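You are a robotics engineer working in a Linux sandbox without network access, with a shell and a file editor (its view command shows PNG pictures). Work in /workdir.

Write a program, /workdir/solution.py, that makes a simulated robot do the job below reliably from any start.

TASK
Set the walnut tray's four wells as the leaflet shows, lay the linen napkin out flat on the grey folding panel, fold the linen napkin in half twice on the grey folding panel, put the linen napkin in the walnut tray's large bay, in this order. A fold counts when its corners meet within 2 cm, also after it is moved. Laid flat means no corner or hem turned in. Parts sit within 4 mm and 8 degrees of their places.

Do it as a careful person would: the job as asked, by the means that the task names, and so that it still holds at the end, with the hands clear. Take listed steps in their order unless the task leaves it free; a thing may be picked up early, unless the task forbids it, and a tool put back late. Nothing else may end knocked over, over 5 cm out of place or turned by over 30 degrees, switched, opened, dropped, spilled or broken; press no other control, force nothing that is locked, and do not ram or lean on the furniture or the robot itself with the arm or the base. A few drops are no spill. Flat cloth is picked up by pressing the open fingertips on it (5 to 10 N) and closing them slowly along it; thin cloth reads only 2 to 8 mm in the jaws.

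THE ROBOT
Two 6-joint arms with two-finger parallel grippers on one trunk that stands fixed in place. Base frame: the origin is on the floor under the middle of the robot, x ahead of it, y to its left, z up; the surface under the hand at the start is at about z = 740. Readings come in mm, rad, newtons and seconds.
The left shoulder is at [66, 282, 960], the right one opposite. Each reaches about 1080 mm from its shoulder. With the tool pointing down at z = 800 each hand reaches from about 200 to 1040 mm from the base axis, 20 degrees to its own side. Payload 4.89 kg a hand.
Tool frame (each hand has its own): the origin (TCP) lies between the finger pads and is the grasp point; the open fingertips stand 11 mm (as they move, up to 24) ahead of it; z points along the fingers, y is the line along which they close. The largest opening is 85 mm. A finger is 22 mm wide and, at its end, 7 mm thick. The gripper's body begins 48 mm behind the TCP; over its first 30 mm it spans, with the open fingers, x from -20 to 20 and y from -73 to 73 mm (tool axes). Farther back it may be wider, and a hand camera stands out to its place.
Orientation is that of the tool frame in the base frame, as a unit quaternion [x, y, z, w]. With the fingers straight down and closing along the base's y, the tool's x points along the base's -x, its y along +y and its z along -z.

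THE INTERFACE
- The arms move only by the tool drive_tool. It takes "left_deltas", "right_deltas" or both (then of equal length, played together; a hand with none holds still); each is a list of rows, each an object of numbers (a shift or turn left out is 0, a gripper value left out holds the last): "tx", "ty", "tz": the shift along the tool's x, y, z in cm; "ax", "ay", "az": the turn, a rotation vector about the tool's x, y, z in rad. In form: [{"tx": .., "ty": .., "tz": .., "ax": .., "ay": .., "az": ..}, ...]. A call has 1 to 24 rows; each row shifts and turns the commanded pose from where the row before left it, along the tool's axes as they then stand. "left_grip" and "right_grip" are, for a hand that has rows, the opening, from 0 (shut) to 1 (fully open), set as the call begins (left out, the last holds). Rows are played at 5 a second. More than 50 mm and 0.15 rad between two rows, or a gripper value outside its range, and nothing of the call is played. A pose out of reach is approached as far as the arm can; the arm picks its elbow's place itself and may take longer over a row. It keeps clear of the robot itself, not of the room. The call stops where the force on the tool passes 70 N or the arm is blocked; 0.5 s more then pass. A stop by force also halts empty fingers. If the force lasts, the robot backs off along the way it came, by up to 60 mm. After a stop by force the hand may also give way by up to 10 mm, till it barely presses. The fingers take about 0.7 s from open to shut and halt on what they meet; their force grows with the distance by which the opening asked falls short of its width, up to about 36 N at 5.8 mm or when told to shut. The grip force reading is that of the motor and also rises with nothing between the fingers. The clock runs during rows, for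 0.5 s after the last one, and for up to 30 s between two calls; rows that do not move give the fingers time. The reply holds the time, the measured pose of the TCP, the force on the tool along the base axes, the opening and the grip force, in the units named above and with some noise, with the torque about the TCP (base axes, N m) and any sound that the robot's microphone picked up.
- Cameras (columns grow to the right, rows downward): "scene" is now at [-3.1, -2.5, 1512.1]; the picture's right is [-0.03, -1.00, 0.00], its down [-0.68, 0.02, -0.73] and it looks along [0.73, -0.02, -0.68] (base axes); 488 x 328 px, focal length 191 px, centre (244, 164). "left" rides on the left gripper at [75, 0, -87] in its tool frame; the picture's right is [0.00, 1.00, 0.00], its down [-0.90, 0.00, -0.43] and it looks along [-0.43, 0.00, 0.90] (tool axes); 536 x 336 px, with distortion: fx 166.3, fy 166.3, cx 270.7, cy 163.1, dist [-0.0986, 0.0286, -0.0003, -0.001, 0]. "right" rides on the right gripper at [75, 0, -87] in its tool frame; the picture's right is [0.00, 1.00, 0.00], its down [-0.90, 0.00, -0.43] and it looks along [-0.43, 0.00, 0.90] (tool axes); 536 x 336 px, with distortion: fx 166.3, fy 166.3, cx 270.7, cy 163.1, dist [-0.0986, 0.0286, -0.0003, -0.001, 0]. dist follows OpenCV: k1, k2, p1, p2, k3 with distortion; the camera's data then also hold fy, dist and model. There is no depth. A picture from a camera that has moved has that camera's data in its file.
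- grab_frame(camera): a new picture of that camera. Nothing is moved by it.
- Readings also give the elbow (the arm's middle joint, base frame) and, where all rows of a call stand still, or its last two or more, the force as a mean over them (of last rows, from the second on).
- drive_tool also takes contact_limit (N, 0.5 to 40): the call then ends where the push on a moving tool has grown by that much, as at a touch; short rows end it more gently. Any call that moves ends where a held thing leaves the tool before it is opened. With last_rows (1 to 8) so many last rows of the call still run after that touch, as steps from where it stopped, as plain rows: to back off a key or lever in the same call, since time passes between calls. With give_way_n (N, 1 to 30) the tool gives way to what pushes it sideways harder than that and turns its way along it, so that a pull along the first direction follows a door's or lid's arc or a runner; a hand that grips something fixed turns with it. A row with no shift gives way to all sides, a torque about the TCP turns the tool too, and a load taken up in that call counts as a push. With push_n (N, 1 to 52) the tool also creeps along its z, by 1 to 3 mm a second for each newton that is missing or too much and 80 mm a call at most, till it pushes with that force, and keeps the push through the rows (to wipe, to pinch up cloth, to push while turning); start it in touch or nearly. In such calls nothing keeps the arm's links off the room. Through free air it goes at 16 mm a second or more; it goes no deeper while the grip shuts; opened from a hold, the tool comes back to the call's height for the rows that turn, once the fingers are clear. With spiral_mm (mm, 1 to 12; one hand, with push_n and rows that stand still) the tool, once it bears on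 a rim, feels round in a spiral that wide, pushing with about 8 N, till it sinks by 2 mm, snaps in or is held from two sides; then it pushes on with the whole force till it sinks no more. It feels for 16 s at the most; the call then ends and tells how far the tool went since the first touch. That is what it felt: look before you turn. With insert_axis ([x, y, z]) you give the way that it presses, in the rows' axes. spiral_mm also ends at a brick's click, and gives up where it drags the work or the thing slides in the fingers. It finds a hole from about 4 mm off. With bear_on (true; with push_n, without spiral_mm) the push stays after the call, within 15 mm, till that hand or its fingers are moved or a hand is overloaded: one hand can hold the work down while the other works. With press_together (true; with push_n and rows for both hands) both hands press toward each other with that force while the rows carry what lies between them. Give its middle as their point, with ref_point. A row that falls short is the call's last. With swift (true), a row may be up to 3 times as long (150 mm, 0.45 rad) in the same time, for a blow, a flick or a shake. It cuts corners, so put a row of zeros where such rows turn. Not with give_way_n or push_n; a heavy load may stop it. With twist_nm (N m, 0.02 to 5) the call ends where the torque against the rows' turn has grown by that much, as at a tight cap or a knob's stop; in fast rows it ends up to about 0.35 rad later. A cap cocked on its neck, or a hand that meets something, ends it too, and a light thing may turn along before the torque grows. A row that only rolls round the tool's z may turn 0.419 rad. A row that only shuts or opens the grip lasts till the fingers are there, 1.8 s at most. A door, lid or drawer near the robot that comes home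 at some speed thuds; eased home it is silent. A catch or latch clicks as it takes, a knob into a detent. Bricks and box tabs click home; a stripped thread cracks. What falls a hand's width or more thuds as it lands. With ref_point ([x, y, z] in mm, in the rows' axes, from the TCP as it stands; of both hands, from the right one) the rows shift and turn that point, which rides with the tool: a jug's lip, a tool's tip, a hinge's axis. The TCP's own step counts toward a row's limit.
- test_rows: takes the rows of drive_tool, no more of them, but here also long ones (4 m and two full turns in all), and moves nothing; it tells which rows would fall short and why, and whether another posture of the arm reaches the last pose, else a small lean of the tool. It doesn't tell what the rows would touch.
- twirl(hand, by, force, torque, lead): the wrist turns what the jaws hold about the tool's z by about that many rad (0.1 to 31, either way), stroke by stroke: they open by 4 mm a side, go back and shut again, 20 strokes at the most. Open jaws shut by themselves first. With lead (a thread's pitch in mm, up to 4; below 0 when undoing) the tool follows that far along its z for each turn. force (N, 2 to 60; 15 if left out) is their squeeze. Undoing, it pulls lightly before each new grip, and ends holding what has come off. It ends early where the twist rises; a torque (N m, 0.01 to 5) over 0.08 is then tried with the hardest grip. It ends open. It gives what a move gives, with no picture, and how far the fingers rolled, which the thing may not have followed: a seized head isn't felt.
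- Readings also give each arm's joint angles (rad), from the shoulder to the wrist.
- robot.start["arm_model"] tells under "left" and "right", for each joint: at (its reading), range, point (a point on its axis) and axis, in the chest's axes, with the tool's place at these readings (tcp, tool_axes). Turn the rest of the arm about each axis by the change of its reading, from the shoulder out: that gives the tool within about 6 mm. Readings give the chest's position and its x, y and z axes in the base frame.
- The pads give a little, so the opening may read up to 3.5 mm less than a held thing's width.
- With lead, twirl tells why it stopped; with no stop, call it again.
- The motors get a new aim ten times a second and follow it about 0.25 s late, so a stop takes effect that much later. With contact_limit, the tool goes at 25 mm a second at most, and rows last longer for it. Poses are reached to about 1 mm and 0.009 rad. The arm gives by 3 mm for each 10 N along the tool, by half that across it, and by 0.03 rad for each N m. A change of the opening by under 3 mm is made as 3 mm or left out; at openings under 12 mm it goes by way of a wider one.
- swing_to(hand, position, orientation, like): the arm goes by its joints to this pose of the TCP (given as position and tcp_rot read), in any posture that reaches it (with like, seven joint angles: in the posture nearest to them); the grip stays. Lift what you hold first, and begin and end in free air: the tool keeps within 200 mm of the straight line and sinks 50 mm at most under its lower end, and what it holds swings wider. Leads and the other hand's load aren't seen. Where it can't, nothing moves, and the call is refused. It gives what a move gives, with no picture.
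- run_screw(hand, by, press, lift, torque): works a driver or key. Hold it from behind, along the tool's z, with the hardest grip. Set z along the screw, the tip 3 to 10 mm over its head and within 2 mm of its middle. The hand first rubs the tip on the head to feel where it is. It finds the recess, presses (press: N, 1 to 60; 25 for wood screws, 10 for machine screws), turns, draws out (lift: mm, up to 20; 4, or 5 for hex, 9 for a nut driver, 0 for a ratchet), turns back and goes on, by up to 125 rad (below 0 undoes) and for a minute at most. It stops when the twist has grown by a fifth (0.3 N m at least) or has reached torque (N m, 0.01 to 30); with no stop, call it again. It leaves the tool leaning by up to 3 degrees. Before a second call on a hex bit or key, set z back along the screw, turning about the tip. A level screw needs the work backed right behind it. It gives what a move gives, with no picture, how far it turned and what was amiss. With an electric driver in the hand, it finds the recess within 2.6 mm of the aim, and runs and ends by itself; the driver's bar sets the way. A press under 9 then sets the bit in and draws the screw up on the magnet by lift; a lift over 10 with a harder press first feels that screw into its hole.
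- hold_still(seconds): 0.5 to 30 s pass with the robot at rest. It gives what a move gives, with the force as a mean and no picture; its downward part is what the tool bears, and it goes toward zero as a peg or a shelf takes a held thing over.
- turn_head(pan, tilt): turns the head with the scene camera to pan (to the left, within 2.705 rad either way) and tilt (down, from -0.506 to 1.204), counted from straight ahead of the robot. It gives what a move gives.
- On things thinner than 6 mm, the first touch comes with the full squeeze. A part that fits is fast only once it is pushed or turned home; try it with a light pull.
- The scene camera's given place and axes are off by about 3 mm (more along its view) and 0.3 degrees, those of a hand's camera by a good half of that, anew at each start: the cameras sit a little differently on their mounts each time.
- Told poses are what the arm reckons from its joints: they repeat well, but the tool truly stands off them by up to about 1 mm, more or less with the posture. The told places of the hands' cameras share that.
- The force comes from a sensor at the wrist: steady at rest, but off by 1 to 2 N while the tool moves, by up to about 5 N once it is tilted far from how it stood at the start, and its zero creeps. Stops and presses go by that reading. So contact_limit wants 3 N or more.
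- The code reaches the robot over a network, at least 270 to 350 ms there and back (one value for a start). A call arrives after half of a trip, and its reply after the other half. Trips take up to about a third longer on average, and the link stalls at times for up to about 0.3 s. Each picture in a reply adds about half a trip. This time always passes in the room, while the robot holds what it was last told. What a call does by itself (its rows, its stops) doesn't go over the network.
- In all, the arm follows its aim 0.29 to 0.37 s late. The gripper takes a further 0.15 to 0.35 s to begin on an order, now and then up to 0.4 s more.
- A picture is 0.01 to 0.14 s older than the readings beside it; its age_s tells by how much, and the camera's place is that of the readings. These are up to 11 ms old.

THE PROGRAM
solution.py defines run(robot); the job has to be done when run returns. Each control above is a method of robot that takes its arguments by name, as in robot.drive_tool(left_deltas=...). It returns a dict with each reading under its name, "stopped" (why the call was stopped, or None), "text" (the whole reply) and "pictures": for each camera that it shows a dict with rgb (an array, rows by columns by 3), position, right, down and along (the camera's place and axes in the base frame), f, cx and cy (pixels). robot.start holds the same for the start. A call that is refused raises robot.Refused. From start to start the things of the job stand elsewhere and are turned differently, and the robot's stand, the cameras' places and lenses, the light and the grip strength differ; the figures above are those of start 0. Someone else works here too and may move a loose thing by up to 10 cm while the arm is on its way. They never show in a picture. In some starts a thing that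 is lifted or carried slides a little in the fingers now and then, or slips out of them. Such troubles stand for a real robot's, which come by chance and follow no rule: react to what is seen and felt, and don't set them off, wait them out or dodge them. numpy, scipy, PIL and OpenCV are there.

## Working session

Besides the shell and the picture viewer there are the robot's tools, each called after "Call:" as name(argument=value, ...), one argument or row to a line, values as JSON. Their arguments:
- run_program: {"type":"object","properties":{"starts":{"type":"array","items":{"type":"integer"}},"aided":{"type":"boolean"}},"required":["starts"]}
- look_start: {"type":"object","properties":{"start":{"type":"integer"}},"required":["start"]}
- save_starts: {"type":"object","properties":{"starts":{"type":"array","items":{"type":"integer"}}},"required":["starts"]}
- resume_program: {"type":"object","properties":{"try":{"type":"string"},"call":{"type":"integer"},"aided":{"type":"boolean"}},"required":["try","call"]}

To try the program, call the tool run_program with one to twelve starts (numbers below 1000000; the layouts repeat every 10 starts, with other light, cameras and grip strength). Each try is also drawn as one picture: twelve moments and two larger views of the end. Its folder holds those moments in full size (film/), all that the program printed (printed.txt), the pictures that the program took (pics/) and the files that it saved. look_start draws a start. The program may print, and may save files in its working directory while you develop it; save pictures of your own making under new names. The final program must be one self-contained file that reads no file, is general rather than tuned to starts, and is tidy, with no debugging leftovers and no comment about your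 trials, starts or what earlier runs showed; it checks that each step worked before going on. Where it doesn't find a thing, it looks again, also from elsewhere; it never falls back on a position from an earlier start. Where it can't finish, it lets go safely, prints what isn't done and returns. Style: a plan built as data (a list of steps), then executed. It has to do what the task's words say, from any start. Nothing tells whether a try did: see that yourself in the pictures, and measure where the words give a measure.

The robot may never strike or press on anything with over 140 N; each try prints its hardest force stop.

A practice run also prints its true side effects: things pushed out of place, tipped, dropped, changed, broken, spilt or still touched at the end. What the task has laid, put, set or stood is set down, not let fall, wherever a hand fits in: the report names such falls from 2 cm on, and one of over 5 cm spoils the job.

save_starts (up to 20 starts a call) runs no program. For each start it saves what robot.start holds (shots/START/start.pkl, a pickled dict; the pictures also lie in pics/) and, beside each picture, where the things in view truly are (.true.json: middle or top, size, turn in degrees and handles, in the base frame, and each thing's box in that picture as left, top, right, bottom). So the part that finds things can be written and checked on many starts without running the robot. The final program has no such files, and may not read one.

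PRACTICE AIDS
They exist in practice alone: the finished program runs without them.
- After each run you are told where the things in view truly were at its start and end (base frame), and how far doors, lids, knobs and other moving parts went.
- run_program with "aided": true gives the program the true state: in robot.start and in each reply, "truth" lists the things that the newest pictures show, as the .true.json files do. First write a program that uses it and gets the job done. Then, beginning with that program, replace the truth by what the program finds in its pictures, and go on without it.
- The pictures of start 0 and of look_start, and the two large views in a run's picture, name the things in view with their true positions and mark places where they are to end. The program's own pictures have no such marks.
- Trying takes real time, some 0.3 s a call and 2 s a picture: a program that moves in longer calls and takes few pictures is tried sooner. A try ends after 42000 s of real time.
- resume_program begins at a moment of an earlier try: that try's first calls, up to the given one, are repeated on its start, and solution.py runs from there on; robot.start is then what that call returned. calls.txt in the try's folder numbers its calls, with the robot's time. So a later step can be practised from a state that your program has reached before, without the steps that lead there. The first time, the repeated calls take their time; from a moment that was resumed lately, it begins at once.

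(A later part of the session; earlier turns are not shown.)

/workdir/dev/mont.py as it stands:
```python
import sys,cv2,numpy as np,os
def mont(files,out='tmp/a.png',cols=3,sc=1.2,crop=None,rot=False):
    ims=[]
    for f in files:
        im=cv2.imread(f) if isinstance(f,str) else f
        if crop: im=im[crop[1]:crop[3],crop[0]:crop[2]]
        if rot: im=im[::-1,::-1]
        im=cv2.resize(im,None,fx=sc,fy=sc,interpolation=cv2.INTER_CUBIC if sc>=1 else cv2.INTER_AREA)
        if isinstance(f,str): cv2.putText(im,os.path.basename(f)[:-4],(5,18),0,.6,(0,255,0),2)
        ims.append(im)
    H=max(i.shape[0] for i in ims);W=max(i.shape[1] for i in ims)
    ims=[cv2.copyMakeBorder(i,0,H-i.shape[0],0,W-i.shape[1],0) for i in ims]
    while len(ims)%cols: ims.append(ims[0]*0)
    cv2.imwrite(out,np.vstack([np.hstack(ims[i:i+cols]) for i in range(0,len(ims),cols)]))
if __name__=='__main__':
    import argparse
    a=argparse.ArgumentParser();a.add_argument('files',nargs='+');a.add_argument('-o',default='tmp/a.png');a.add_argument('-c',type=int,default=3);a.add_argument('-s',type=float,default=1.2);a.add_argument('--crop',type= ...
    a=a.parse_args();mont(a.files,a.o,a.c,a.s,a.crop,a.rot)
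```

View /workdir/tmp/a.png

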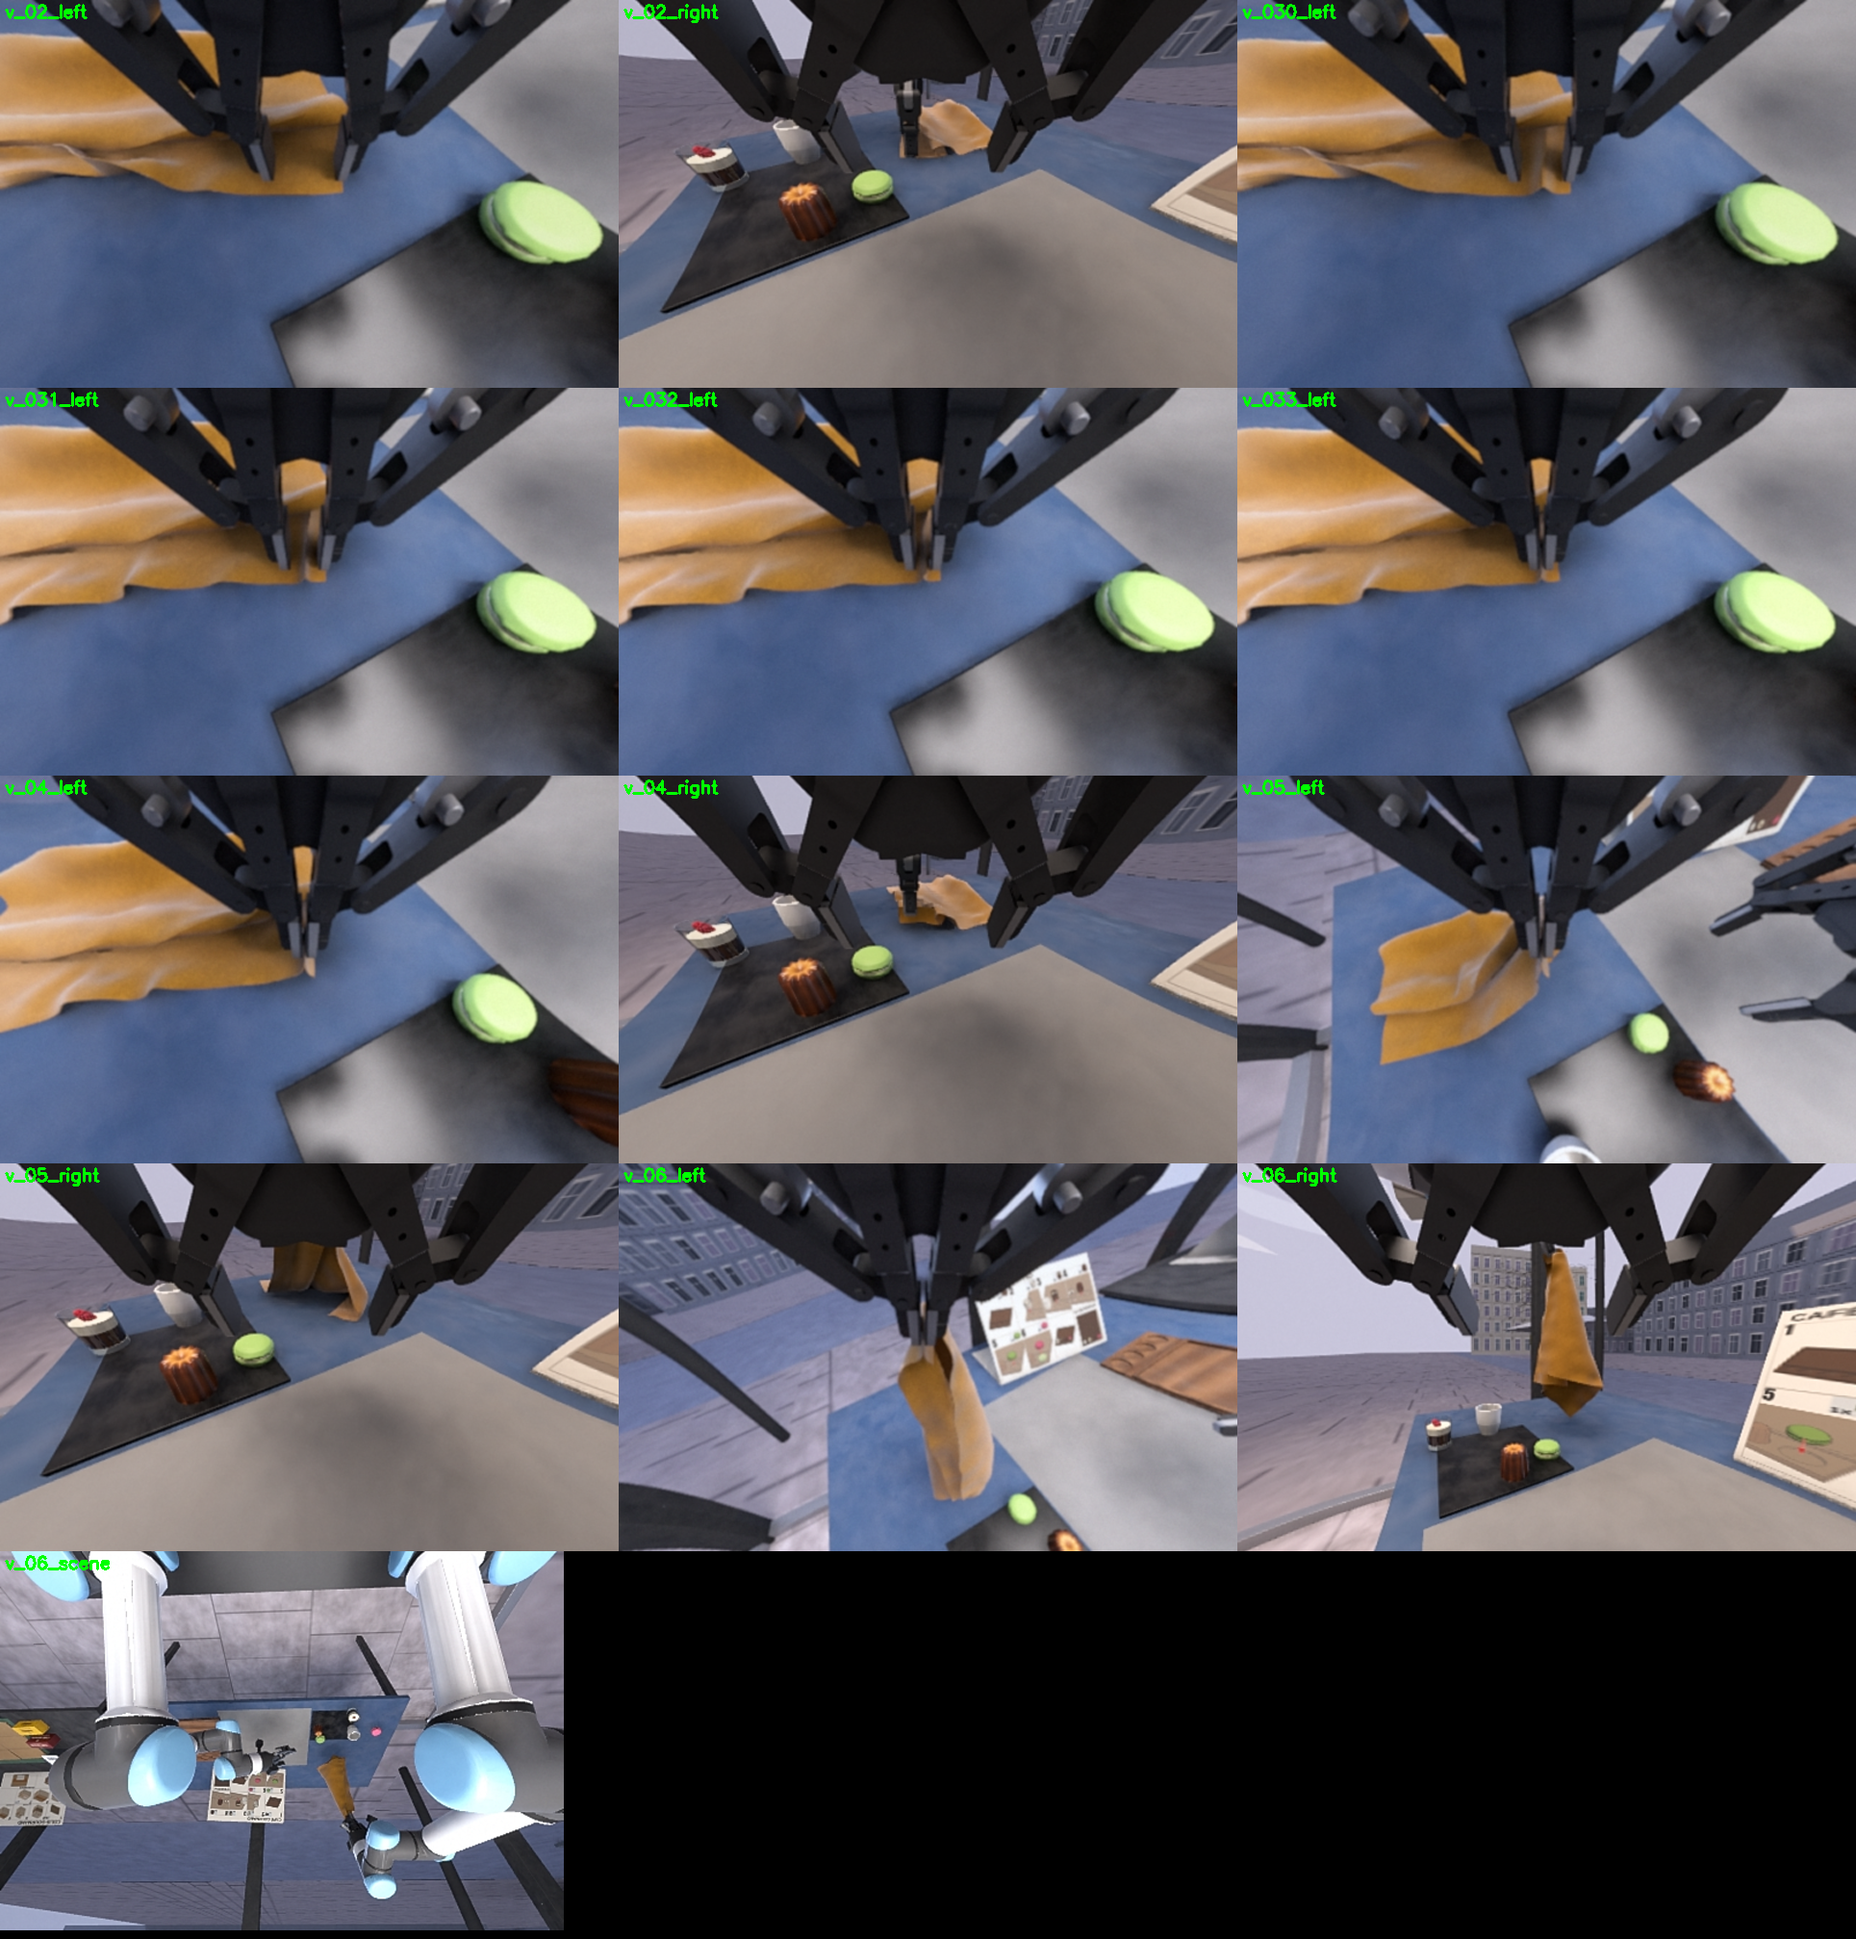

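```bash
cd /workdir && cat > dev/lib1.py <<'E'
import math, time, pickle
import numpy as np, cv2
from scipy.spatial.transform import Rotation as Rot

HANDS=('left','right')
DOWN = np.array([[-1.,0,0],[0,1,0],[0,0,-1]])
UP=np.array([0,0,1.])
def unit(v): v=np.asarray(v,float); return v/np.linalg.norm(v)
def head(v): return math.degrees(math.atan2(v[1],v[0]))
def dirv(a): return np.array([math.cos(math.radians(a)),math.sin(math.radians(a))])
def P(xy,z): return np.array([xy[0],xy[1],z],float)
def ori(yaw=0., tilt=0., toward=None):
    """yaw about z (deg), then lean the fingers by tilt toward the heading 'toward'."""
    R = Rot.from_euler('z', yaw, degrees=True).as_matrix() @ DOWN
    t = math.radians(yaw if toward is None else toward)
    return Rot.from_rotvec(np.array([math.sin(t), -math.cos(t), 0]) * math.radians(tilt)).as_matrix() @ R
SH={'left':np.array([60,420,960.]),'right':np.array([60,-420,960.])}
def span(h,p,R):
    W=p-242*R[:,2]-SH[h]
    e=unit([W[0],W[1],0]); n=np.cross(UP,e)
    a=unit(np.cross(R[:,2],n))
    tw=math.degrees(math.atan2(np.cross(a,-R[:,0])@-R[:,2],a@-R[:,0]))
    return float(np.linalg.norm(W-100*a)),tw

class Cam:
    def __init__(s,d):
        s.rgb=d['rgb']; s.o=np.array(d['position'],float)
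        s.R=np.array([d['right'],d['down'],d['along']],float)
        s.K=np.array([[d['f'],0,d['cx']],[0,d.get('fy',d['f']),d['cy']],[0,0,1]],float)
        s.dist=np.array(d['dist'],float) if d.get('dist') is not None else np.zeros(5)
    def proj(s,X):
        c=(np.asarray(X,float)-s.o)@s.R.T
        z=np.maximum(c[...,2],1e-3); x=c[...,0]/z; y=c[...,1]/z; r2=np.minimum(x*x+y*y,25)
        k1,k2,p1,p2,k3=s.dist; g=1+r2*(k1+r2*(k2+r2*k3))
        return np.stack([s.K[0,0]*(x*g+2*p1*x*y+p2*(r2+2*x*x))+s.K[0,2], s.K[1,1]*(y*g+p1*(r2+2*y*y)+2*p2*x*y)+s.K[1,2]],-1)
    def top(s,x0,x1,y0,y1,z=740,res=1.):
        X,Y=np.meshgrid(np.arange(x1,x0,-res),np.arange(y1,y0,-res),indexing='ij')
        uv=s.proj(np.stack([X,Y,X*0+z],-1)).astype(np.float32)
        return cv2.remap(s.rgb,uv[...,0],uv[...,1],cv2.INTER_CUBIC)

class Bot:
    def __init__(s, robot):
        s.r = robot; s.last = robot.start; s.nap=None
    def pose(s, h):
        return np.array(s.last[h+'_position'], float), Rot.from_quat(s.last[h+'_tcp_rot']).as_matrix()
    def rows(s, a, b, n):
        (p0,R0),(p1,R1) = a,b
        w = Rot.from_matrix(R0.T@R1).as_rotvec()/n
        out=[]; R=R0
        for i in range(n):
            d = R.T@(p1-p0)/n/10
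            out.append(dict(tx=float(d[0]),ty=float(d[1]),tz=float(d[2]),ax=float(w[0]),ay=float(w[1]),az=float(w[2])))
            R = R@Rot.from_rotvec(w).as_matrix()
        return out
    def path(s, ways, step=40., turn=0.13, grip=None, still=0, **kw):
        """ways: list of {hand:(p,R)}"""
        hs=list(ways[0]); cur={h:s.pose(h) for h in hs}; rows={h:[] for h in hs}
        for w in ways:
            w={h:(np.array(w[h][0],float),w[h][1]) for h in hs}
            n=1
            for h,(p,R) in w.items():
                sp=span(h,p,R)
                if sp[0]>812 or abs(sp[1])>172: print('  !! reach',h,np.round(p),np.round(sp))
                n = max(n, math.ceil(np.linalg.norm(p-cur[h][0])/step), math.ceil(np.linalg.norm(Rot.from_matrix(cur[h][1].T@R).as_rotvec())/turn))
            for h in hs: rows[h]+=s.rows(cur[h],w[h],n)
            cur=w
        for h in hs: rows[h]+=[{}]*still
        for i in range(0,len(rows[hs[0]]),24):
            a = {h+'_deltas': rows[h][i:i+24] for h in hs}
            if grip is not None and i==0:
                for h in hs: a[h+'_grip']=grip/85
            s.last = s.r.drive_tool(**a, **kw)
            if s.last['stopped']:
                if 'contact_limit' not in kw: print('STOP', s.last['stopped'])
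                return False
        for h in hs:
            p,R=s.pose(h); e=p-cur[h][0]
            if np.linalg.norm(e)>6: print('  off',h,np.round(e,1))
        return True
    def move(s, **kw):
        w={h:kw.pop(h) for h in HANDS if h in kw}
        return s.path([w],**kw)
    def shift(s,hs,d,**kw):
        return s.path([{h:(s.pose(h)[0]+np.array(d),s.pose(h)[1]) for h in hs}],**kw)
    def stay(s,hs,n,grip=None,**kw):
        a={h+'_deltas':[{}]*n for h in hs}
        if grip is not None: a.update({h+'_grip':grip/85 for h in hs})
        s.last=s.r.drive_tool(**a,**kw)
    def cam(s,c):
        r=s.r.grab_frame(camera=c)
        T=r.get('truth'); T=T.get('things') if isinstance(T,dict) else T
        for t in T or []:
            if t['name']=='linen napkin': s.nap=t
        return Cam(r['pictures'][c])

def show(b,tag,cams=('scene',),top=False):
    for c in cams:
        k=b.cam(c)
        im=k.top(560,1060,-330,270,res=1.) if top else (k.rgb if c=='scene' else k.rgb[::-1,::-1])
        cv2.imwrite(f'v_{tag}_{c}.png', im[...,::-1])
    n=b.nap
    print(tag, [[int(x) for x in c] for c in n['own_corners']], n['lies_open'], n['top_z'])
    return np.array(n['own_corners'])
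def rd(b,hs,tag=''):
    l=b.last
    for h in hs: print(' ',tag,h,l[h+'_position'],'F',l[h+'_contact_force'],'op',l[h+'_opening'],'gf',l[h+'_gripper_force'],'t',l['clock'])
def tipz(R,op=30):
    """TCP height at which the lowest fingertip corner meets the table"""
    return 740+24*-R[2,2]+11*abs(R[2,0])+(op/2+7)*abs(R[2,1])
def at_tip(xy,R,z):
    """TCP such that the middle of the fingertips is over xy; z is clearance"""
    return P(xy-24*R[:2,2], tipz(R)+z)
def pinch(b,spots,op=36,steps=(18,0),F=7):
    hs=list(spots)
    b.path([{h:(at_tip(xy,R,50),R) for h,(xy,R) in spots.items()}],grip=op)
    b.path([{h:(at_tip(xy,R,5),R) for h,(xy,R) in spots.items()}],step=20)
    b.stay(hs,3,push_n=F); rd(b,hs,'push')
    for g in steps:
        b.stay(hs,3,grip=g,push_n=F); rd(b,hs,f'close{g}')
E
cat > dev/e3.py <<'E'
def run(robot):
    b=Bot(robot)
    t=time.time()
    C=show(b,'00'); A=C[1][:2]; u=unit(C[2][:2]-A); v=np.array([u[1],-u[0]])
    yaw=head(v); R=ori(yaw)
    b.move(right=((700,-350,950),ori(0)), left=(P(A,880),R))
    pinch(b,{'left':(A+16*u+18*v,R)},steps=(0,))
    b.shift(['left'],(0,0,25),step=12)
    R=ori(-20,25)
    b.path([{'left':(at_tip(np.array([880,-60]),R,20),R)}],step=20); rd(b,['left'])
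    show(b,'01',('left',))
    b.path([{'left':(at_tip(np.array([880,-70]),R,3),R)}],step=10)
    b.stay(['left'],3,grip=36)
    show(b,'02',('left',))
    b.shift(['left'],(0,0,40),step=20)
    b.move(left=((850,150,950),ori(0,10)),grip=85)
    C=show(b,'03',('left',)); A=C[1][:2]; B=C[2][:2]; u=unit(B-A); v=np.array([u[1],-u[0]]); yaw=head(v)
    R=ori(yaw,10)
    b.move(left=(P(B,880),R),right=(P(A,880),R))
    pinch(b,{'left':(B-16*u+18*v,R),'right':(A+16*u+18*v,R)},steps=(18,0))
    show(b,'04',HANDS)
    b.shift(HANDS,(0,0,25),step=12)
    def both(x,y,z,tilt,w=262): 
        R=ori(0,tilt); return {'left':(at_tip(np.array([x,y+w/2]),R,z),R),'right':(at_tip(np.array([x,y-w/2]),R,z),R)}
    b.path([both(850,50,150,20,255),both(830,0,320,35,255)],step=20); rd(b,HANDS)
    show(b,'05',('scene','left'))
    b.path([both(880,-70,320,40)],step=15,still=5); rd(b,HANDS)
    show(b,'06',('scene','left'))
    b.path([both(900,-70,290,40),both(890,-70,255,35),both(780,-70,130,20),both(690,-70,40,5),both(655,-70,15,0)],step=15); rd(b,HANDS)
    show(b,'07',HANDS)
    b.path([both(650,-70,3,0)],step=10); rd(b,HANDS)
    show(b,'08',HANDS)
    b.stay(HANDS,3,grip=36)
    show(b,'09',HANDS)
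    b.shift(HANDS,(0,0,40),step=20)
    b.move(left=((650,300,950),ori(0)),right=((780,-70,950),ori(0)),grip=85)
    show(b,'10',('right',),top=True)
    print(time.time()-t)
E
cat dev/lib1.py dev/e3.py > solution.py
```

```text
(no output)
```

Call:
run_program(
  starts=[0],
  aided=true,
)

```text
start 0: the program ran to its end; ended at 77 s after 43 calls; force stops 0; side effects: none; picture: runs/005_start0/film.png
truly, at the start (base frame, mm): walnut tray middle [814.0, -429.0, 748.0], turned 92.0 degrees; espresso tumbler middle [742.0, 311.0, 773.0], turned -92.0 degrees; mousse glass middle [641.0, 291.0, 771.0], turned -137.0 degrees; fluted cake middle [738.0, 148.0, 765.0], turned -48.0 degrees; pistachio macaron middle [805.0, 165.0, 756.0], turned -179.0 degrees; raspberry macaron middle [764.0, 431.0, 751.0], turned -95.0 degrees; linen napkin middle [1008.0, 349.0, 749.0], its own corners [[986.0, 214.0, 741.0], [872.0, 244.0, 742.0], [1000.0, 499.0, 777.0], [1082.0, 463.0, 741.0]], 45% lying open; grey folding panel top [830.0, -100.0, 740.0], turned 0.0 degrees; walnut tray's large bay top [776.0, -431.0, 747.0], turned 92.0 degrees; slate platter middle [730.0, 215.0, 742.0], turned -90.0 degrees
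truly, at the end (base frame, mm): walnut tray middle [814.0, -429.0, 748.0], turned 92.0 degrees; espresso tumbler middle [742.0, 311.0, 773.0], turned -92.0 degrees; mousse glass middle [641.0, 291.0, 771.0], turned -137.0 degrees; fluted cake middle [738.0, 148.0, 765.0], turned -48.0 degrees; pistachio macaron middle [805.0, 165.0, 756.0], turned -179.0 degrees; raspberry macaron middle [764.0, 431.0, 751.0], turned -95.0 degrees; linen napkin middle [773.0, -70.0, 743.0], its own corners [[875.0, -222.0, 741.0], [629.0, -216.0, 745.0], [622.0, 77.0, 741.0], [852.0, 60.0, 742.0]], 85% lying open; grey folding panel top [830.0, -100.0, 740.0], turned 0.0 degrees; walnut tray's large bay top [776.0, -431.0, 747.0], turned 92.0 degrees; slate platter middle [730.0, 215.0, 742.0], turned -90.0 degrees; leaflet middle [1143.0, -233.0, 873.0], turned -97.0 degrees
00 [[986, 214, 741], [872, 244, 742], [1000, 499, 777], [1082, 463, 741]] 0.45 779.0
  push left [895.9, 249.5, 763.7] F [-1.5, 0.1, 6.0] op 36.4 gf 0.6 t 9.1
  close0 left [896.4, 249.3, 765.1] F [0.0, 0.1, 6.9] op 2.0 gf 12.2 t 15.4
   left [869.1, -56.1, 786.8] F [0.7, 0.7, -1.3] op 2.0 gf 12.3 t 21.0
01 [[973, 19, 741], [862, -54, 759], [826, 217, 741], [989, 281, 741]] 0.63 783.0
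02 [[975, 13, 741], [862, -82, 747], [826, 206, 741], [985, 274, 741]] 0.64 765.0
03 [[975, 13, 741], [864, -92, 743], [826, 206, 741], [985, 274, 741]] 0.65 765.0
  push left [843.5, 192.0, 764.3] F [0.0, -0.5, 4.4] op 36.7 gf 0.9 t 38.9
  push right [877.7, -74.0, 764.7] F [-0.1, -1.0, 4.3] op 36.4 gf 0.8 t 38.9
  close18 left [844.0, 191.3, 765.7] F [-0.2, -1.9, 5.7] op 18.0 gf 1.3 t 41.2
  close18 right [877.7, -72.5, 765.6] F [-0.5, 3.7, 8.3] op 16.3 gf 1.8 t 41.2
  close0 left [844.0, 190.2, 765.8] F [-0.4, -5.9, 6.5] op 7.1 gf 26.1 t 47.5
  close0 right [877.7, -72.0, 766.0] F [0.4, 4.0, 7.9] op 2.4 gf 8.5 t 47.5
04 [[975, 13, 741], [865, -75, 748], [828, 189, 743], [987, 275, 741]] 0.62 766.0
   left [817.2, 127.2, 1085.9] F [0.6, -0.1, -1.8] op 6.8 gf 24.9 t 54.0
   right [814.4, -128.1, 1085.8] F [1.1, 0.1, -0.6] op 2.4 gf 8.7 t 54.0
05 [[818, -169, 817], [810, -129, 1064], [812, 128, 1058], [818, 118, 793]] 0.16 1082.0
   left [864.0, 61.1, 1085.7] F [0.3, 0.3, -1.9] op 6.8 gf 24.9 t 58.0
   right [865.0, -199.8, 1085.6] F [1.4, 0.4, 0.4] op 2.4 gf 8.4 t 58.0
06 [[867, -239, 819], [863, -201, 1064], [862, 62, 1058], [871, 49, 794]] 0.15 1084.0
   left [655.3, 60.1, 779.1] F [0.3, 0.1, 0.4] op 6.8 gf 24.2 t 66.6
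   right [655.5, -201.6, 778.5] F [0.4, -0.4, -0.2] op 2.4 gf 7.7 t 66.6
07 [[875, -222, 741], [640, -203, 763], [635, 61, 759], [853, 60, 742]] 0.82 773.0
   left [650.2, 61.1, 767.6] F [0.0, 0.3, 0.8] op 6.8 gf 24.9 t 68.8
   right [649.6, -200.6, 767.5] F [0.5, -1.8, 2.2] op 2.4 gf 8.2 t 68.8
08 [[875, -222, 741], [634, -202, 752], [630, 62, 748], [852, 60, 742]] 0.82 764.0
09 [[875, -222, 741], [629, -216, 745], [623, 77, 741], [852, 60, 742]] 0.85 764.0
10 [[875, -222, 741], [629, -216, 745], [622, 77, 741], [852, 60, 742]] 0.85 764.0
216.23072862625122
```

```bash
cd /workdir && D=runs/005_start0; python3 dev/mont.py $D/v_0[1234]*png $D/v_06*png $D/v_0[89]*png -c 3 -s 0.95; python3 dev/mont.py $D/v_10*png -c 1 -s 1 -o tmp/b.png; cat $D/calls.txt | tr '\n' ';'
```

```text
1 0.2 s grab_frame;2 3.3 s drive_tool;3 6.1 s drive_tool;4 7.6 s drive_tool;5 9.1 s drive_tool;6 15.4 s drive_tool;7 16.9 s drive_tool;8 21.0 s drive_tool;9 21.4 s grab_frame;10 23.1 s drive_tool;11 25.0 s drive_tool;12 25.3 s grab_frame;13 26.7 s drive_tool;14 29.0 s drive_tool;15 29.4 s grab_frame;16 32.9 s drive_tool;17 35.6 s drive_tool;18 37.5 s drive_tool;19 38.9 s drive_tool;20 41.2 s drive_tool;21 47.5 s drive_tool;22 47.8 s grab_frame;23 48.3 s grab_frame;24 49.9 s drive_tool;25 54.0 s drive_tool;26 54.4 s grab_frame;27 54.8 s grab_frame;28 58.0 s drive_tool;29 58.3 s grab_frame;30 58.8 s grab_frame;31 64.7 s drive_tool;32 66.6 s drive_tool;33 66.9 s grab_frame;34 67.4 s grab_frame;35 68.8 s drive_tool;36 69.2 s grab_frame;37 69.7 s grab_frame;38 71.9 s drive_tool;39 72.2 s grab_frame;40 72.7 s grab_frame;41 74.2 s drive_tool;42 76.7 s drive_tool;43 77.0 s grab_frame;
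```

View /workdir/tmp/a.png

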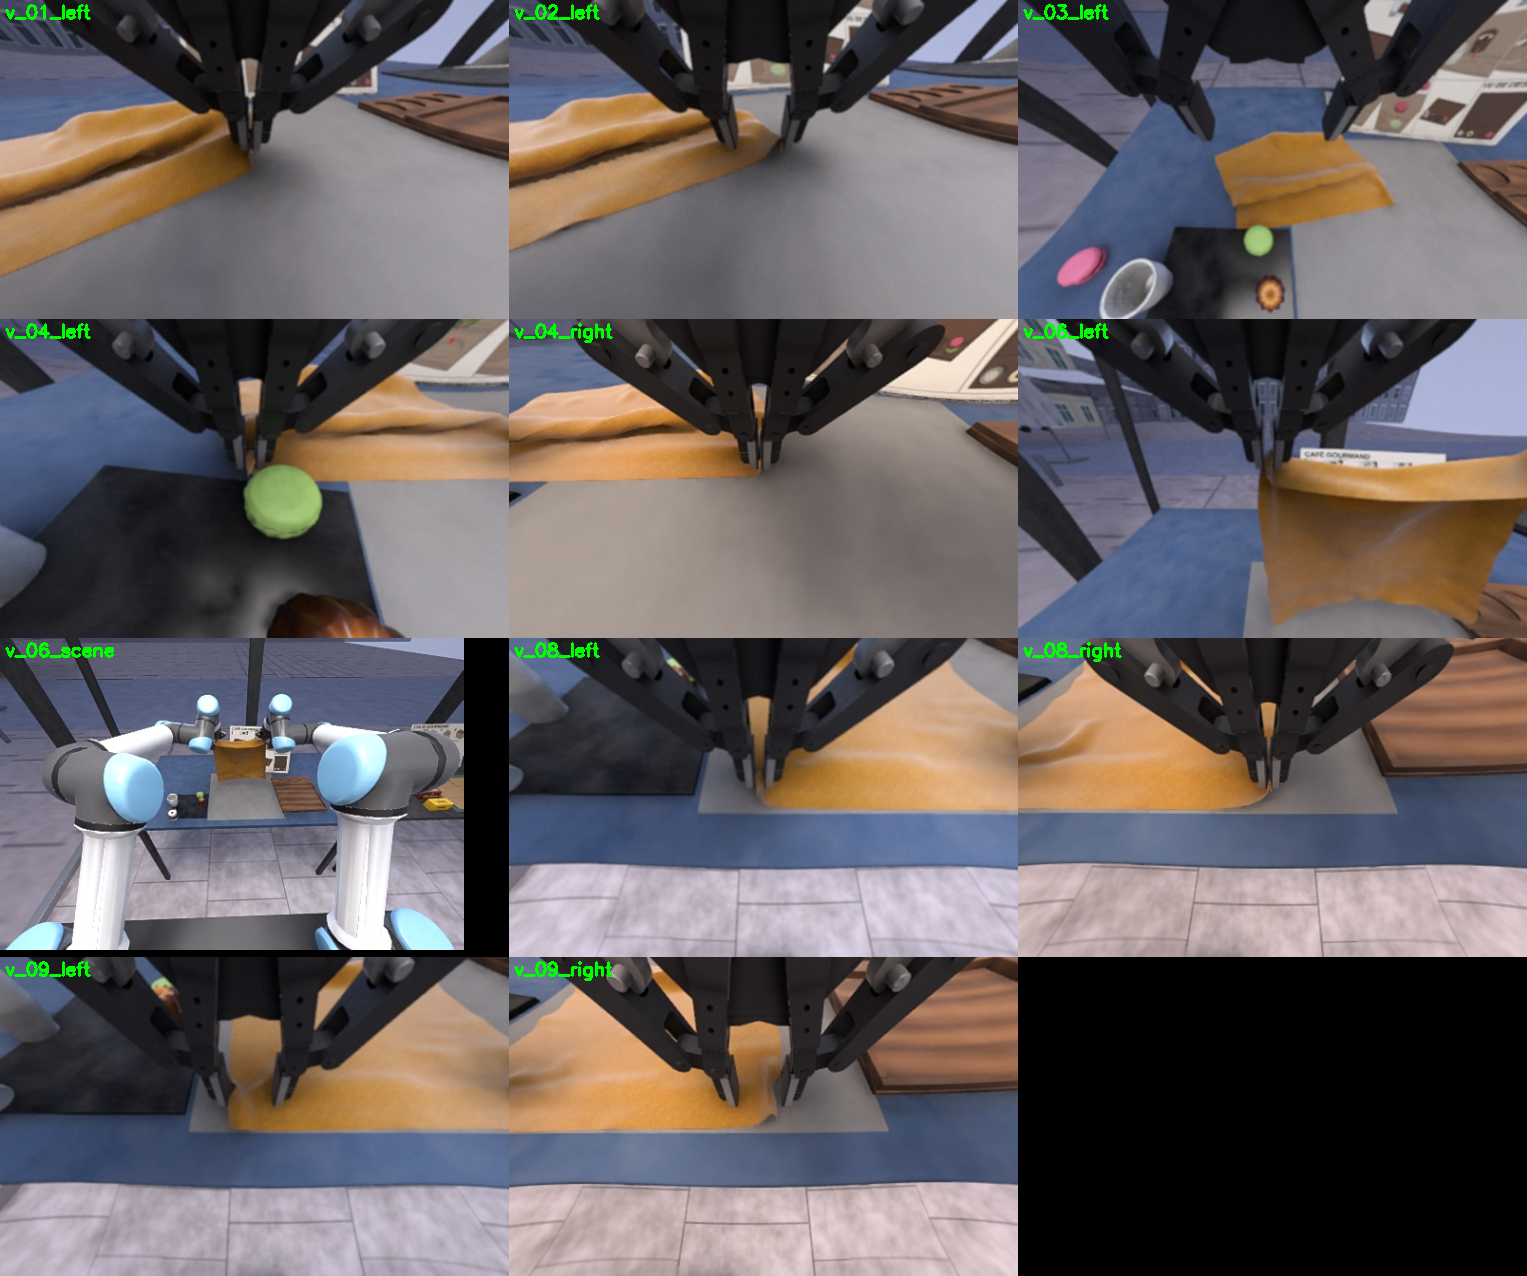

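View /workdir/tmp/b.png

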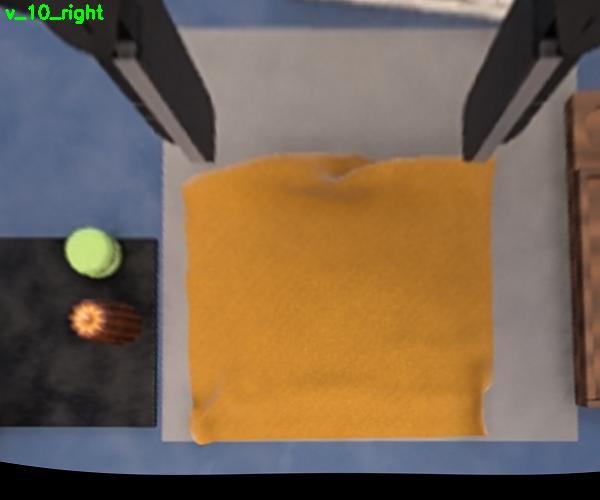

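```bash
cd /workdir
cat >> dev/lib1.py <<'E'
def both(x,y,z,tilt,w=262):
    R=ori(0,tilt); return {'left':(at_tip(np.array([x,y+w/2]),R,z),R),'right':(at_tip(np.array([x,y-w/2]),R,z),R)}
E
cat > dev/e4.py <<'E'
def run(robot):
    b=Bot(robot)
    t=time.time()
    show(b,'00',('left',))
    b.path([both(760,-70,320,30)],step=20,still=8)
    show(b,'01',('left',))
    b.path([both(760,-70,280,30),both(780,-70,240,30),both(880,-70,140,30)],step=15,still=2)
    show(b,'02',('left',))
    b.path([both(890,-70,200,35),both(880,-70,320,40)],step=20,still=8)
    show(b,'03',('left',))
    b.path([both(910,-70,300,42),both(900,-70,275,40),both(820,-70,235,30),both(740,-70,150,20),both(680,-70,50,5),both(655,-70,15,0)],step=15)
    show(b,'04',('scene',))
    b.path([both(600,-70,15,0)],step=15)
    show(b,'05',('scene',))
    print(time.time()-t)
E
cat dev/lib1.py dev/e4.py > solution.py
```

```text
(no output)
```

Call:
resume_program(
  try="005_start0",
  call=28,
  aided=true,
)

```text
start 0: the program ran to its end; ended at 84 s after 12 calls; force stops 0; side effects: linen napkin is still touched; picture: runs/006_start0/film.png
truly, at the start (base frame, mm): walnut tray middle [814.0, -429.0, 748.0], turned 92.0 degrees; espresso tumbler middle [742.0, 311.0, 773.0], turned -92.0 degrees; mousse glass middle [641.0, 291.0, 771.0], turned -137.0 degrees; fluted cake middle [738.0, 148.0, 765.0], turned -48.0 degrees; pistachio macaron middle [805.0, 165.0, 756.0], turned -179.0 degrees; raspberry macaron middle [764.0, 431.0, 751.0], turned -95.0 degrees; linen napkin middle [1008.0, 349.0, 749.0], its own corners [[986.0, 214.0, 741.0], [872.0, 244.0, 742.0], [1000.0, 499.0, 777.0], [1082.0, 463.0, 741.0]], 45% lying open; grey folding panel top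 [830.0, -100.0, 740.0], turned 0.0 degrees; walnut tray's large bay top [776.0, -431.0, 747.0], turned 92.0 degrees; slate platter middle [730.0, 215.0, 742.0], turned -90.0 degrees
truly, at the end (base frame, mm): walnut tray middle [814.0, -429.0, 748.0], turned 92.0 degrees; espresso tumbler middle [742.0, 311.0, 773.0], turned -92.0 degrees; mousse glass middle [641.0, 291.0, 771.0], turned -137.0 degrees; fluted cake middle [738.0, 148.0, 765.0], turned -48.0 degrees; pistachio macaron middle [805.0, 165.0, 756.0], turned -179.0 degrees; linen napkin middle [722.0, -77.0, 743.0], its own corners [[875.0, -238.0, 741.0], [584.0, -202.0, 763.0], [580.0, 63.0, 759.0], [871.0, 70.0, 741.0]], 91% lying open; grey folding panel top [830.0, -100.0, 740.0], turned 0.0 degrees; slate platter middle [730.0, 215.0, 742.0], turned -90.0 degrees
00 [[871, -240, 819], [863, -201, 1064], [862, 62, 1058], [871, 49, 794]] 0.15 1084.0
01 [[752, -241, 813], [742, -202, 1064], [741, 62, 1059], [749, 52, 791]] 0.16 1080.0
02 [[786, -246, 741], [863, -203, 884], [862, 62, 879], [761, 51, 742]] 0.43 900.0
03 [[864, -241, 820], [863, -202, 1064], [862, 62, 1057], [865, 46, 794]] 0.15 1084.0
04 [[878, -244, 741], [640, -202, 762], [636, 62, 758], [881, 60, 741]] 0.74 773.0
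05 [[875, -238, 741], [584, -202, 763], [580, 62, 759], [871, 70, 741]] 0.91 774.0
99.6696982383728
```

```bash
cd /workdir && D=runs/006_start0; python3 dev/mont.py $D/v_0[0123]*png -c 2 -s 1.2; python3 dev/mont.py $D/v_0[45]*png -c 2 -s 4 --crop 170 120 320 230 -o tmp/b.png; python3 -c "
import cv2;print(cv2.imread('$D/film.png').shape,cv2.imread('$D/film/'+sorted(__import__('os').listdir('$D/film'))[-1]).shape)"
```

```text
(1000, 1280, 3) (400, 640, 3)
```

View /workdir/tmp/a.png

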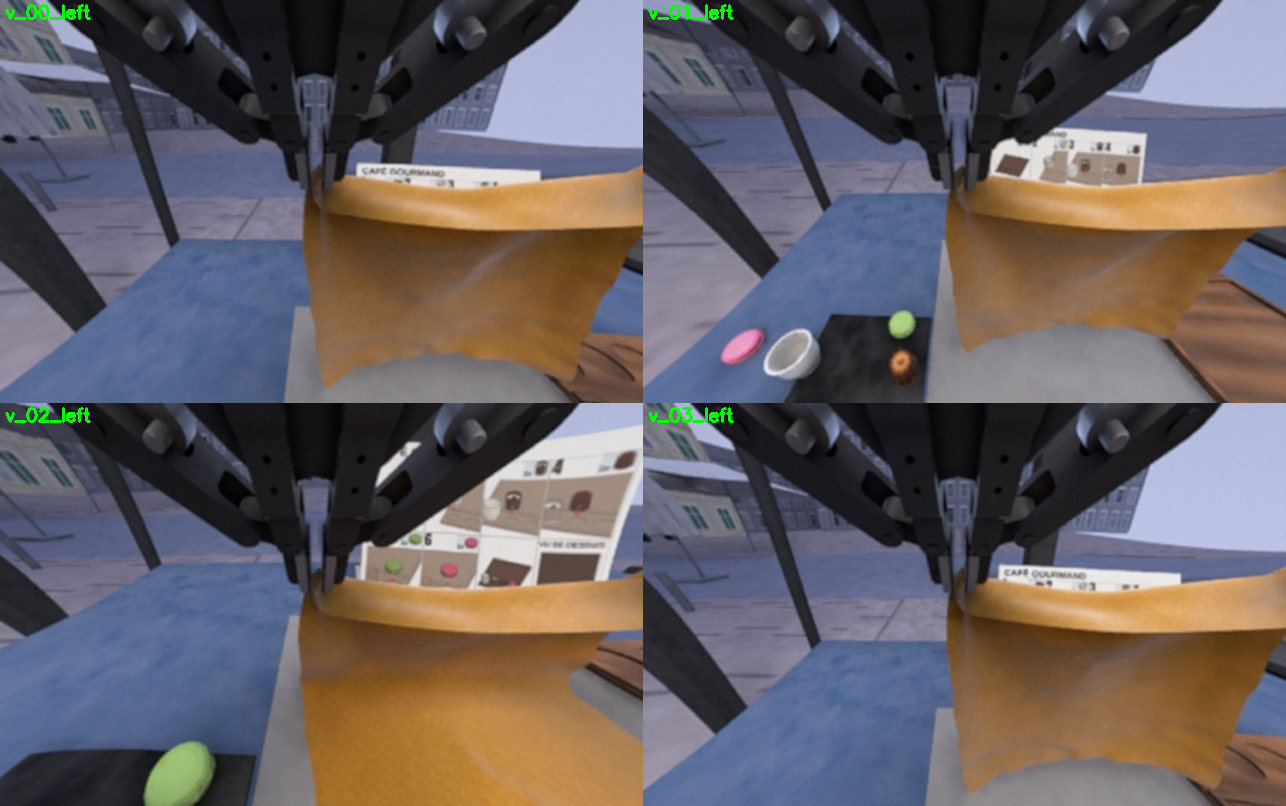

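View /workdir/runs/006_start0/film.png

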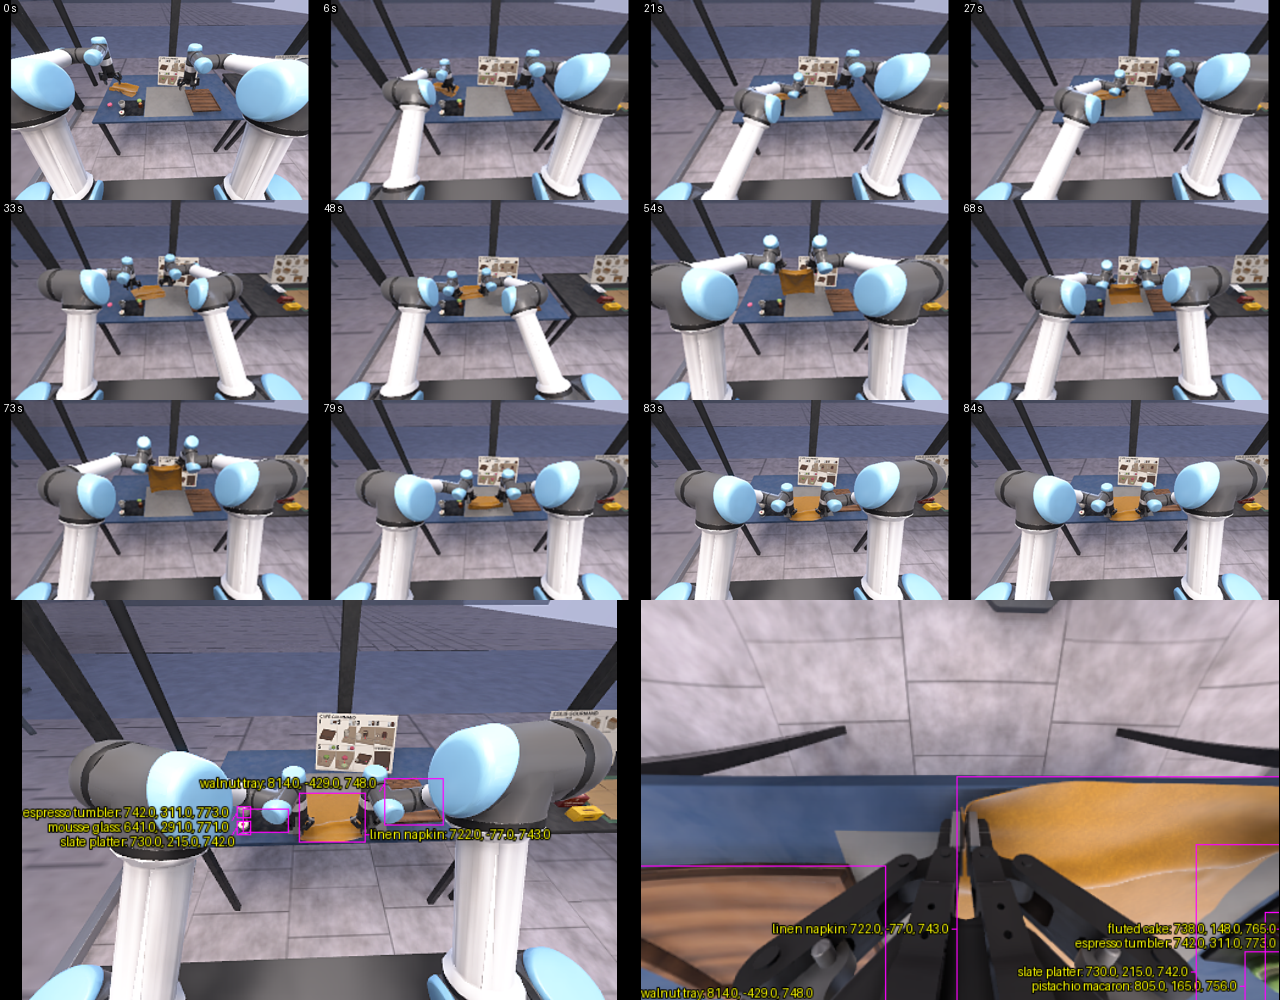

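```bash
cd /workdir && python3 - <<'E'
s=open('dev/lib1.py').read()
s=s.replace("e=unit([W[0],W[1],0]); n=np.cross(UP,e)","sg=1 if h=='left' else -1\n    e=P(dirv(head(W)+sg*math.degrees(math.asin(min(1,134/math.hypot(W[0],W[1]))))),0); n=np.cross(UP,e); W=W-n*(W@n)")
s+='''
def look(b,tag,x=800,y=-70):
    b.path([{h:(P(b.pose(h)[0],max(850,b.pose(h)[0][2])),b.pose(h)[1]) for h in HANDS}],step=25)
    b.move(left=((650,330,950),ori(0)),right=((x+20,y,960),ori(0)),grip=85)
    k=b.cam('right'); cv2.imwrite(f'v_{tag}_top.png',k.top(590,990,-280,140,res=.8)[...,::-1])
    n=b.nap; C=np.array(n['own_corners'])
    print(tag, C.astype(int).tolist(), n['lies_open'], n['top_z'], 'd',[round(np.linalg.norm(C[i]-C[j])) for i,j in((0,1),(1,2),(2,3),(3,0),(0,2),(1,3))])
    return C[:,:2]
'''
open('dev/lib1.py','w').write(s)
E
cat > dev/e5.py <<'E'
def run(robot):
    b=Bot(robot)
    t=time.time()
    b.path([both(960,-70,310,48),both(900,-70,262,42),both(800,-70,165,28),both(720,-70,60,10),both(690,-70,25,0),both(655,-70,15,0)],step=15)
    b.stay(HANDS,3,grip=40)
    C=look(b,'01')
    # fold 1
    mR=(C[0]+C[1])/2; mL=(C[2]+C[3])/2; u=unit(mL-mR); yaw=head(u)-90
    RL=ori(yaw-90); RR=ori(yaw+90); v=dirv(yaw)
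    b.move(left=(P(mL,880),RL),right=(P(mR,880),RR))
    pl,pr=mL-18*u,mR+18*u
    pinch(b,{'left':(pl,RL),'right':(pr,RR)},steps=(0,))
    def two(dx,z): return {'left':(at_tip(pl+dx*v,RL,z),RL),'right':(at_tip(pr+dx*v,RR,z),RR)}
    b.path([two(0,150),two(70,160)],step=15,still=3)
    show(b,'02',HANDS)
    b.path([two(45,130),two(-50,40),two(-85,15),two(-110,10)],step=12)
    show(b,'03',HANDS)
    b.stay(HANDS,3,grip=40)
    C=look(b,'04',750)
    # fold 2, one hand
    mR=(C[0]+C[1])/2; mL=(C[2]+C[3])/2; u=unit(mL-mR); yaw=head(u)-90; v=dirv(yaw)
    c=(mR+mL)/2-72*v; R=ori(yaw)
    b.move(right=(P(c,880),R),left=(P(c+[0,230],830),ori(-90,30)))
    pinch(b,{'right':(c,R)},steps=(0,))
    def one(dy,z): return {'right':(at_tip(c+dy*u,R,z),R)}
    b.path([one(0,160),one(60,175)],step=15,still=3)
    show(b,'05',HANDS)
    b.path([one(35,130),one(-50,40),one(-85,15),one(-110,10)],step=12)
    b.stay(['right'],3,grip=40)
    C=look(b,'06',750)
    print(time.time()-t)
E
cat dev/lib1.py dev/e5.py > solution.py
```

```text
(no output)
```

Call:
resume_program(
  try="005_start0",
  call=28,
  aided=true,
)

```text
start 0: the program ran to its end; ended at 146 s after 34 calls; force stops 0; side effects: none; picture: runs/007_start0/film.png
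truly, at the start (base frame, mm): walnut tray middle [814.0, -429.0, 748.0], turned 92.0 degrees; espresso tumbler middle [742.0, 311.0, 773.0], turned -92.0 degrees; mousse glass middle [641.0, 291.0, 771.0], turned -137.0 degrees; fluted cake middle [738.0, 148.0, 765.0], turned -48.0 degrees; pistachio macaron middle [805.0, 165.0, 756.0], turned -179.0 degrees; raspberry macaron middle [764.0, 431.0, 751.0], turned -95.0 degrees; linen napkin middle [1008.0, 349.0, 749.0], its own corners [[986.0, 214.0, 741.0], [872.0, 244.0, 742.0], [1000.0, 499.0, 777.0], [1082.0, 463.0, 741.0]], 45% lying open; grey folding panel top [830.0, -100.0, 740.0], turned 0.0 degrees; walnut tray's large bay top [776.0, -431.0, 747.0], turned 92.0 degrees; slate platter middle [730.0, 215.0, 742.0], turned -90.0 degrees
truly, at the end (base frame, mm): walnut tray middle [814.0, -429.0, 748.0], turned 92.0 degrees; espresso tumbler middle [742.0, 311.0, 773.0], turned -92.0 degrees; mousse glass middle [641.0, 291.0, 771.0], turned -137.0 degrees; fluted cake middle [738.0, 148.0, 765.0], turned -48.0 degrees; pistachio macaron middle [805.0, 165.0, 756.0], turned -179.0 degrees; raspberry macaron middle [764.0, 431.0, 751.0], turned -95.0 degrees; linen napkin middle [701.0, -111.0, 751.0], its own corners [[814.0, -94.0, 745.0], [662.0, -121.0, 741.0], [680.0, 8.0, 748.0], [796.0, -39.0, 744.0]], 28% lying open; grey folding panel top [830.0, -100.0, 740.0], turned 0.0 degrees; walnut tray's large bay top [776.0, -431.0, 747.0], turned 92.0 degrees; slate platter middle [730.0, 215.0, 742.0], turned -90.0 degrees; leaflet middle [1143.0, -233.0, 873.0], turned -97.0 degrees
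01 [[884, -215, 742], [634, -219, 744], [622, 77, 741], [869, 80, 741]] 0.86 768.0 d [250, 296, 247, 295, 392, 380]
  push left [747.0, 60.7, 763.8] F [-1.5, 0.3, 6.3] op 36.4 gf 0.3 t 84.2
  push right [757.9, -199.0, 763.6] F [-0.8, -0.6, 4.1] op 36.4 gf 0.2 t 84.2
  close0 left [746.8, 60.7, 765.1] F [0.5, 0.7, 6.3] op 2.0 gf 10.7 t 90.5
  close0 right [759.1, -198.7, 765.0] F [0.2, -0.8, 7.2] op 2.4 gf 4.0 t 90.5
02 [[847, -228, 741], [817, -213, 783], [812, 86, 781], [792, 69, 741]] 0.12 909.0
03 [[820, -229, 744], [748, -222, 750], [746, 83, 745], [758, 65, 741]] 0.54 764.0
04 [[820, -229, 744], [749, -222, 749], [746, 83, 744], [758, 65, 741]] 0.55 760.0 d [72, 305, 22, 300, 321, 287]
  push right [697.7, -83.3, 764.0] F [-0.9, -2.0, 7.4] op 36.0 gf 0.7 t 120.3
  close0 right [697.9, -83.6, 764.9] F [1.1, -1.9, 7.4] op 2.0 gf 12.3 t 126.7
05 [[764, -4, 757], [659, -97, 747], [708, 13, 748], [763, -11, 741]] 0.14 924.0
06 [[814, -94, 745], [662, -121, 741], [680, 8, 748], [796, -39, 744]] 0.28 772.0 d [154, 130, 125, 58, 168, 157]
239.3628053665161
```

```bash
cd /workdir && D=runs/007_start0; python3 dev/mont.py $D/v_01_top.png $D/v_04_top.png $D/v_06_top.png $D/v_02_left.png $D/v_03_right.png $D/v_05_left.png -c 3 -s 1
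```

```text
(no output)
```

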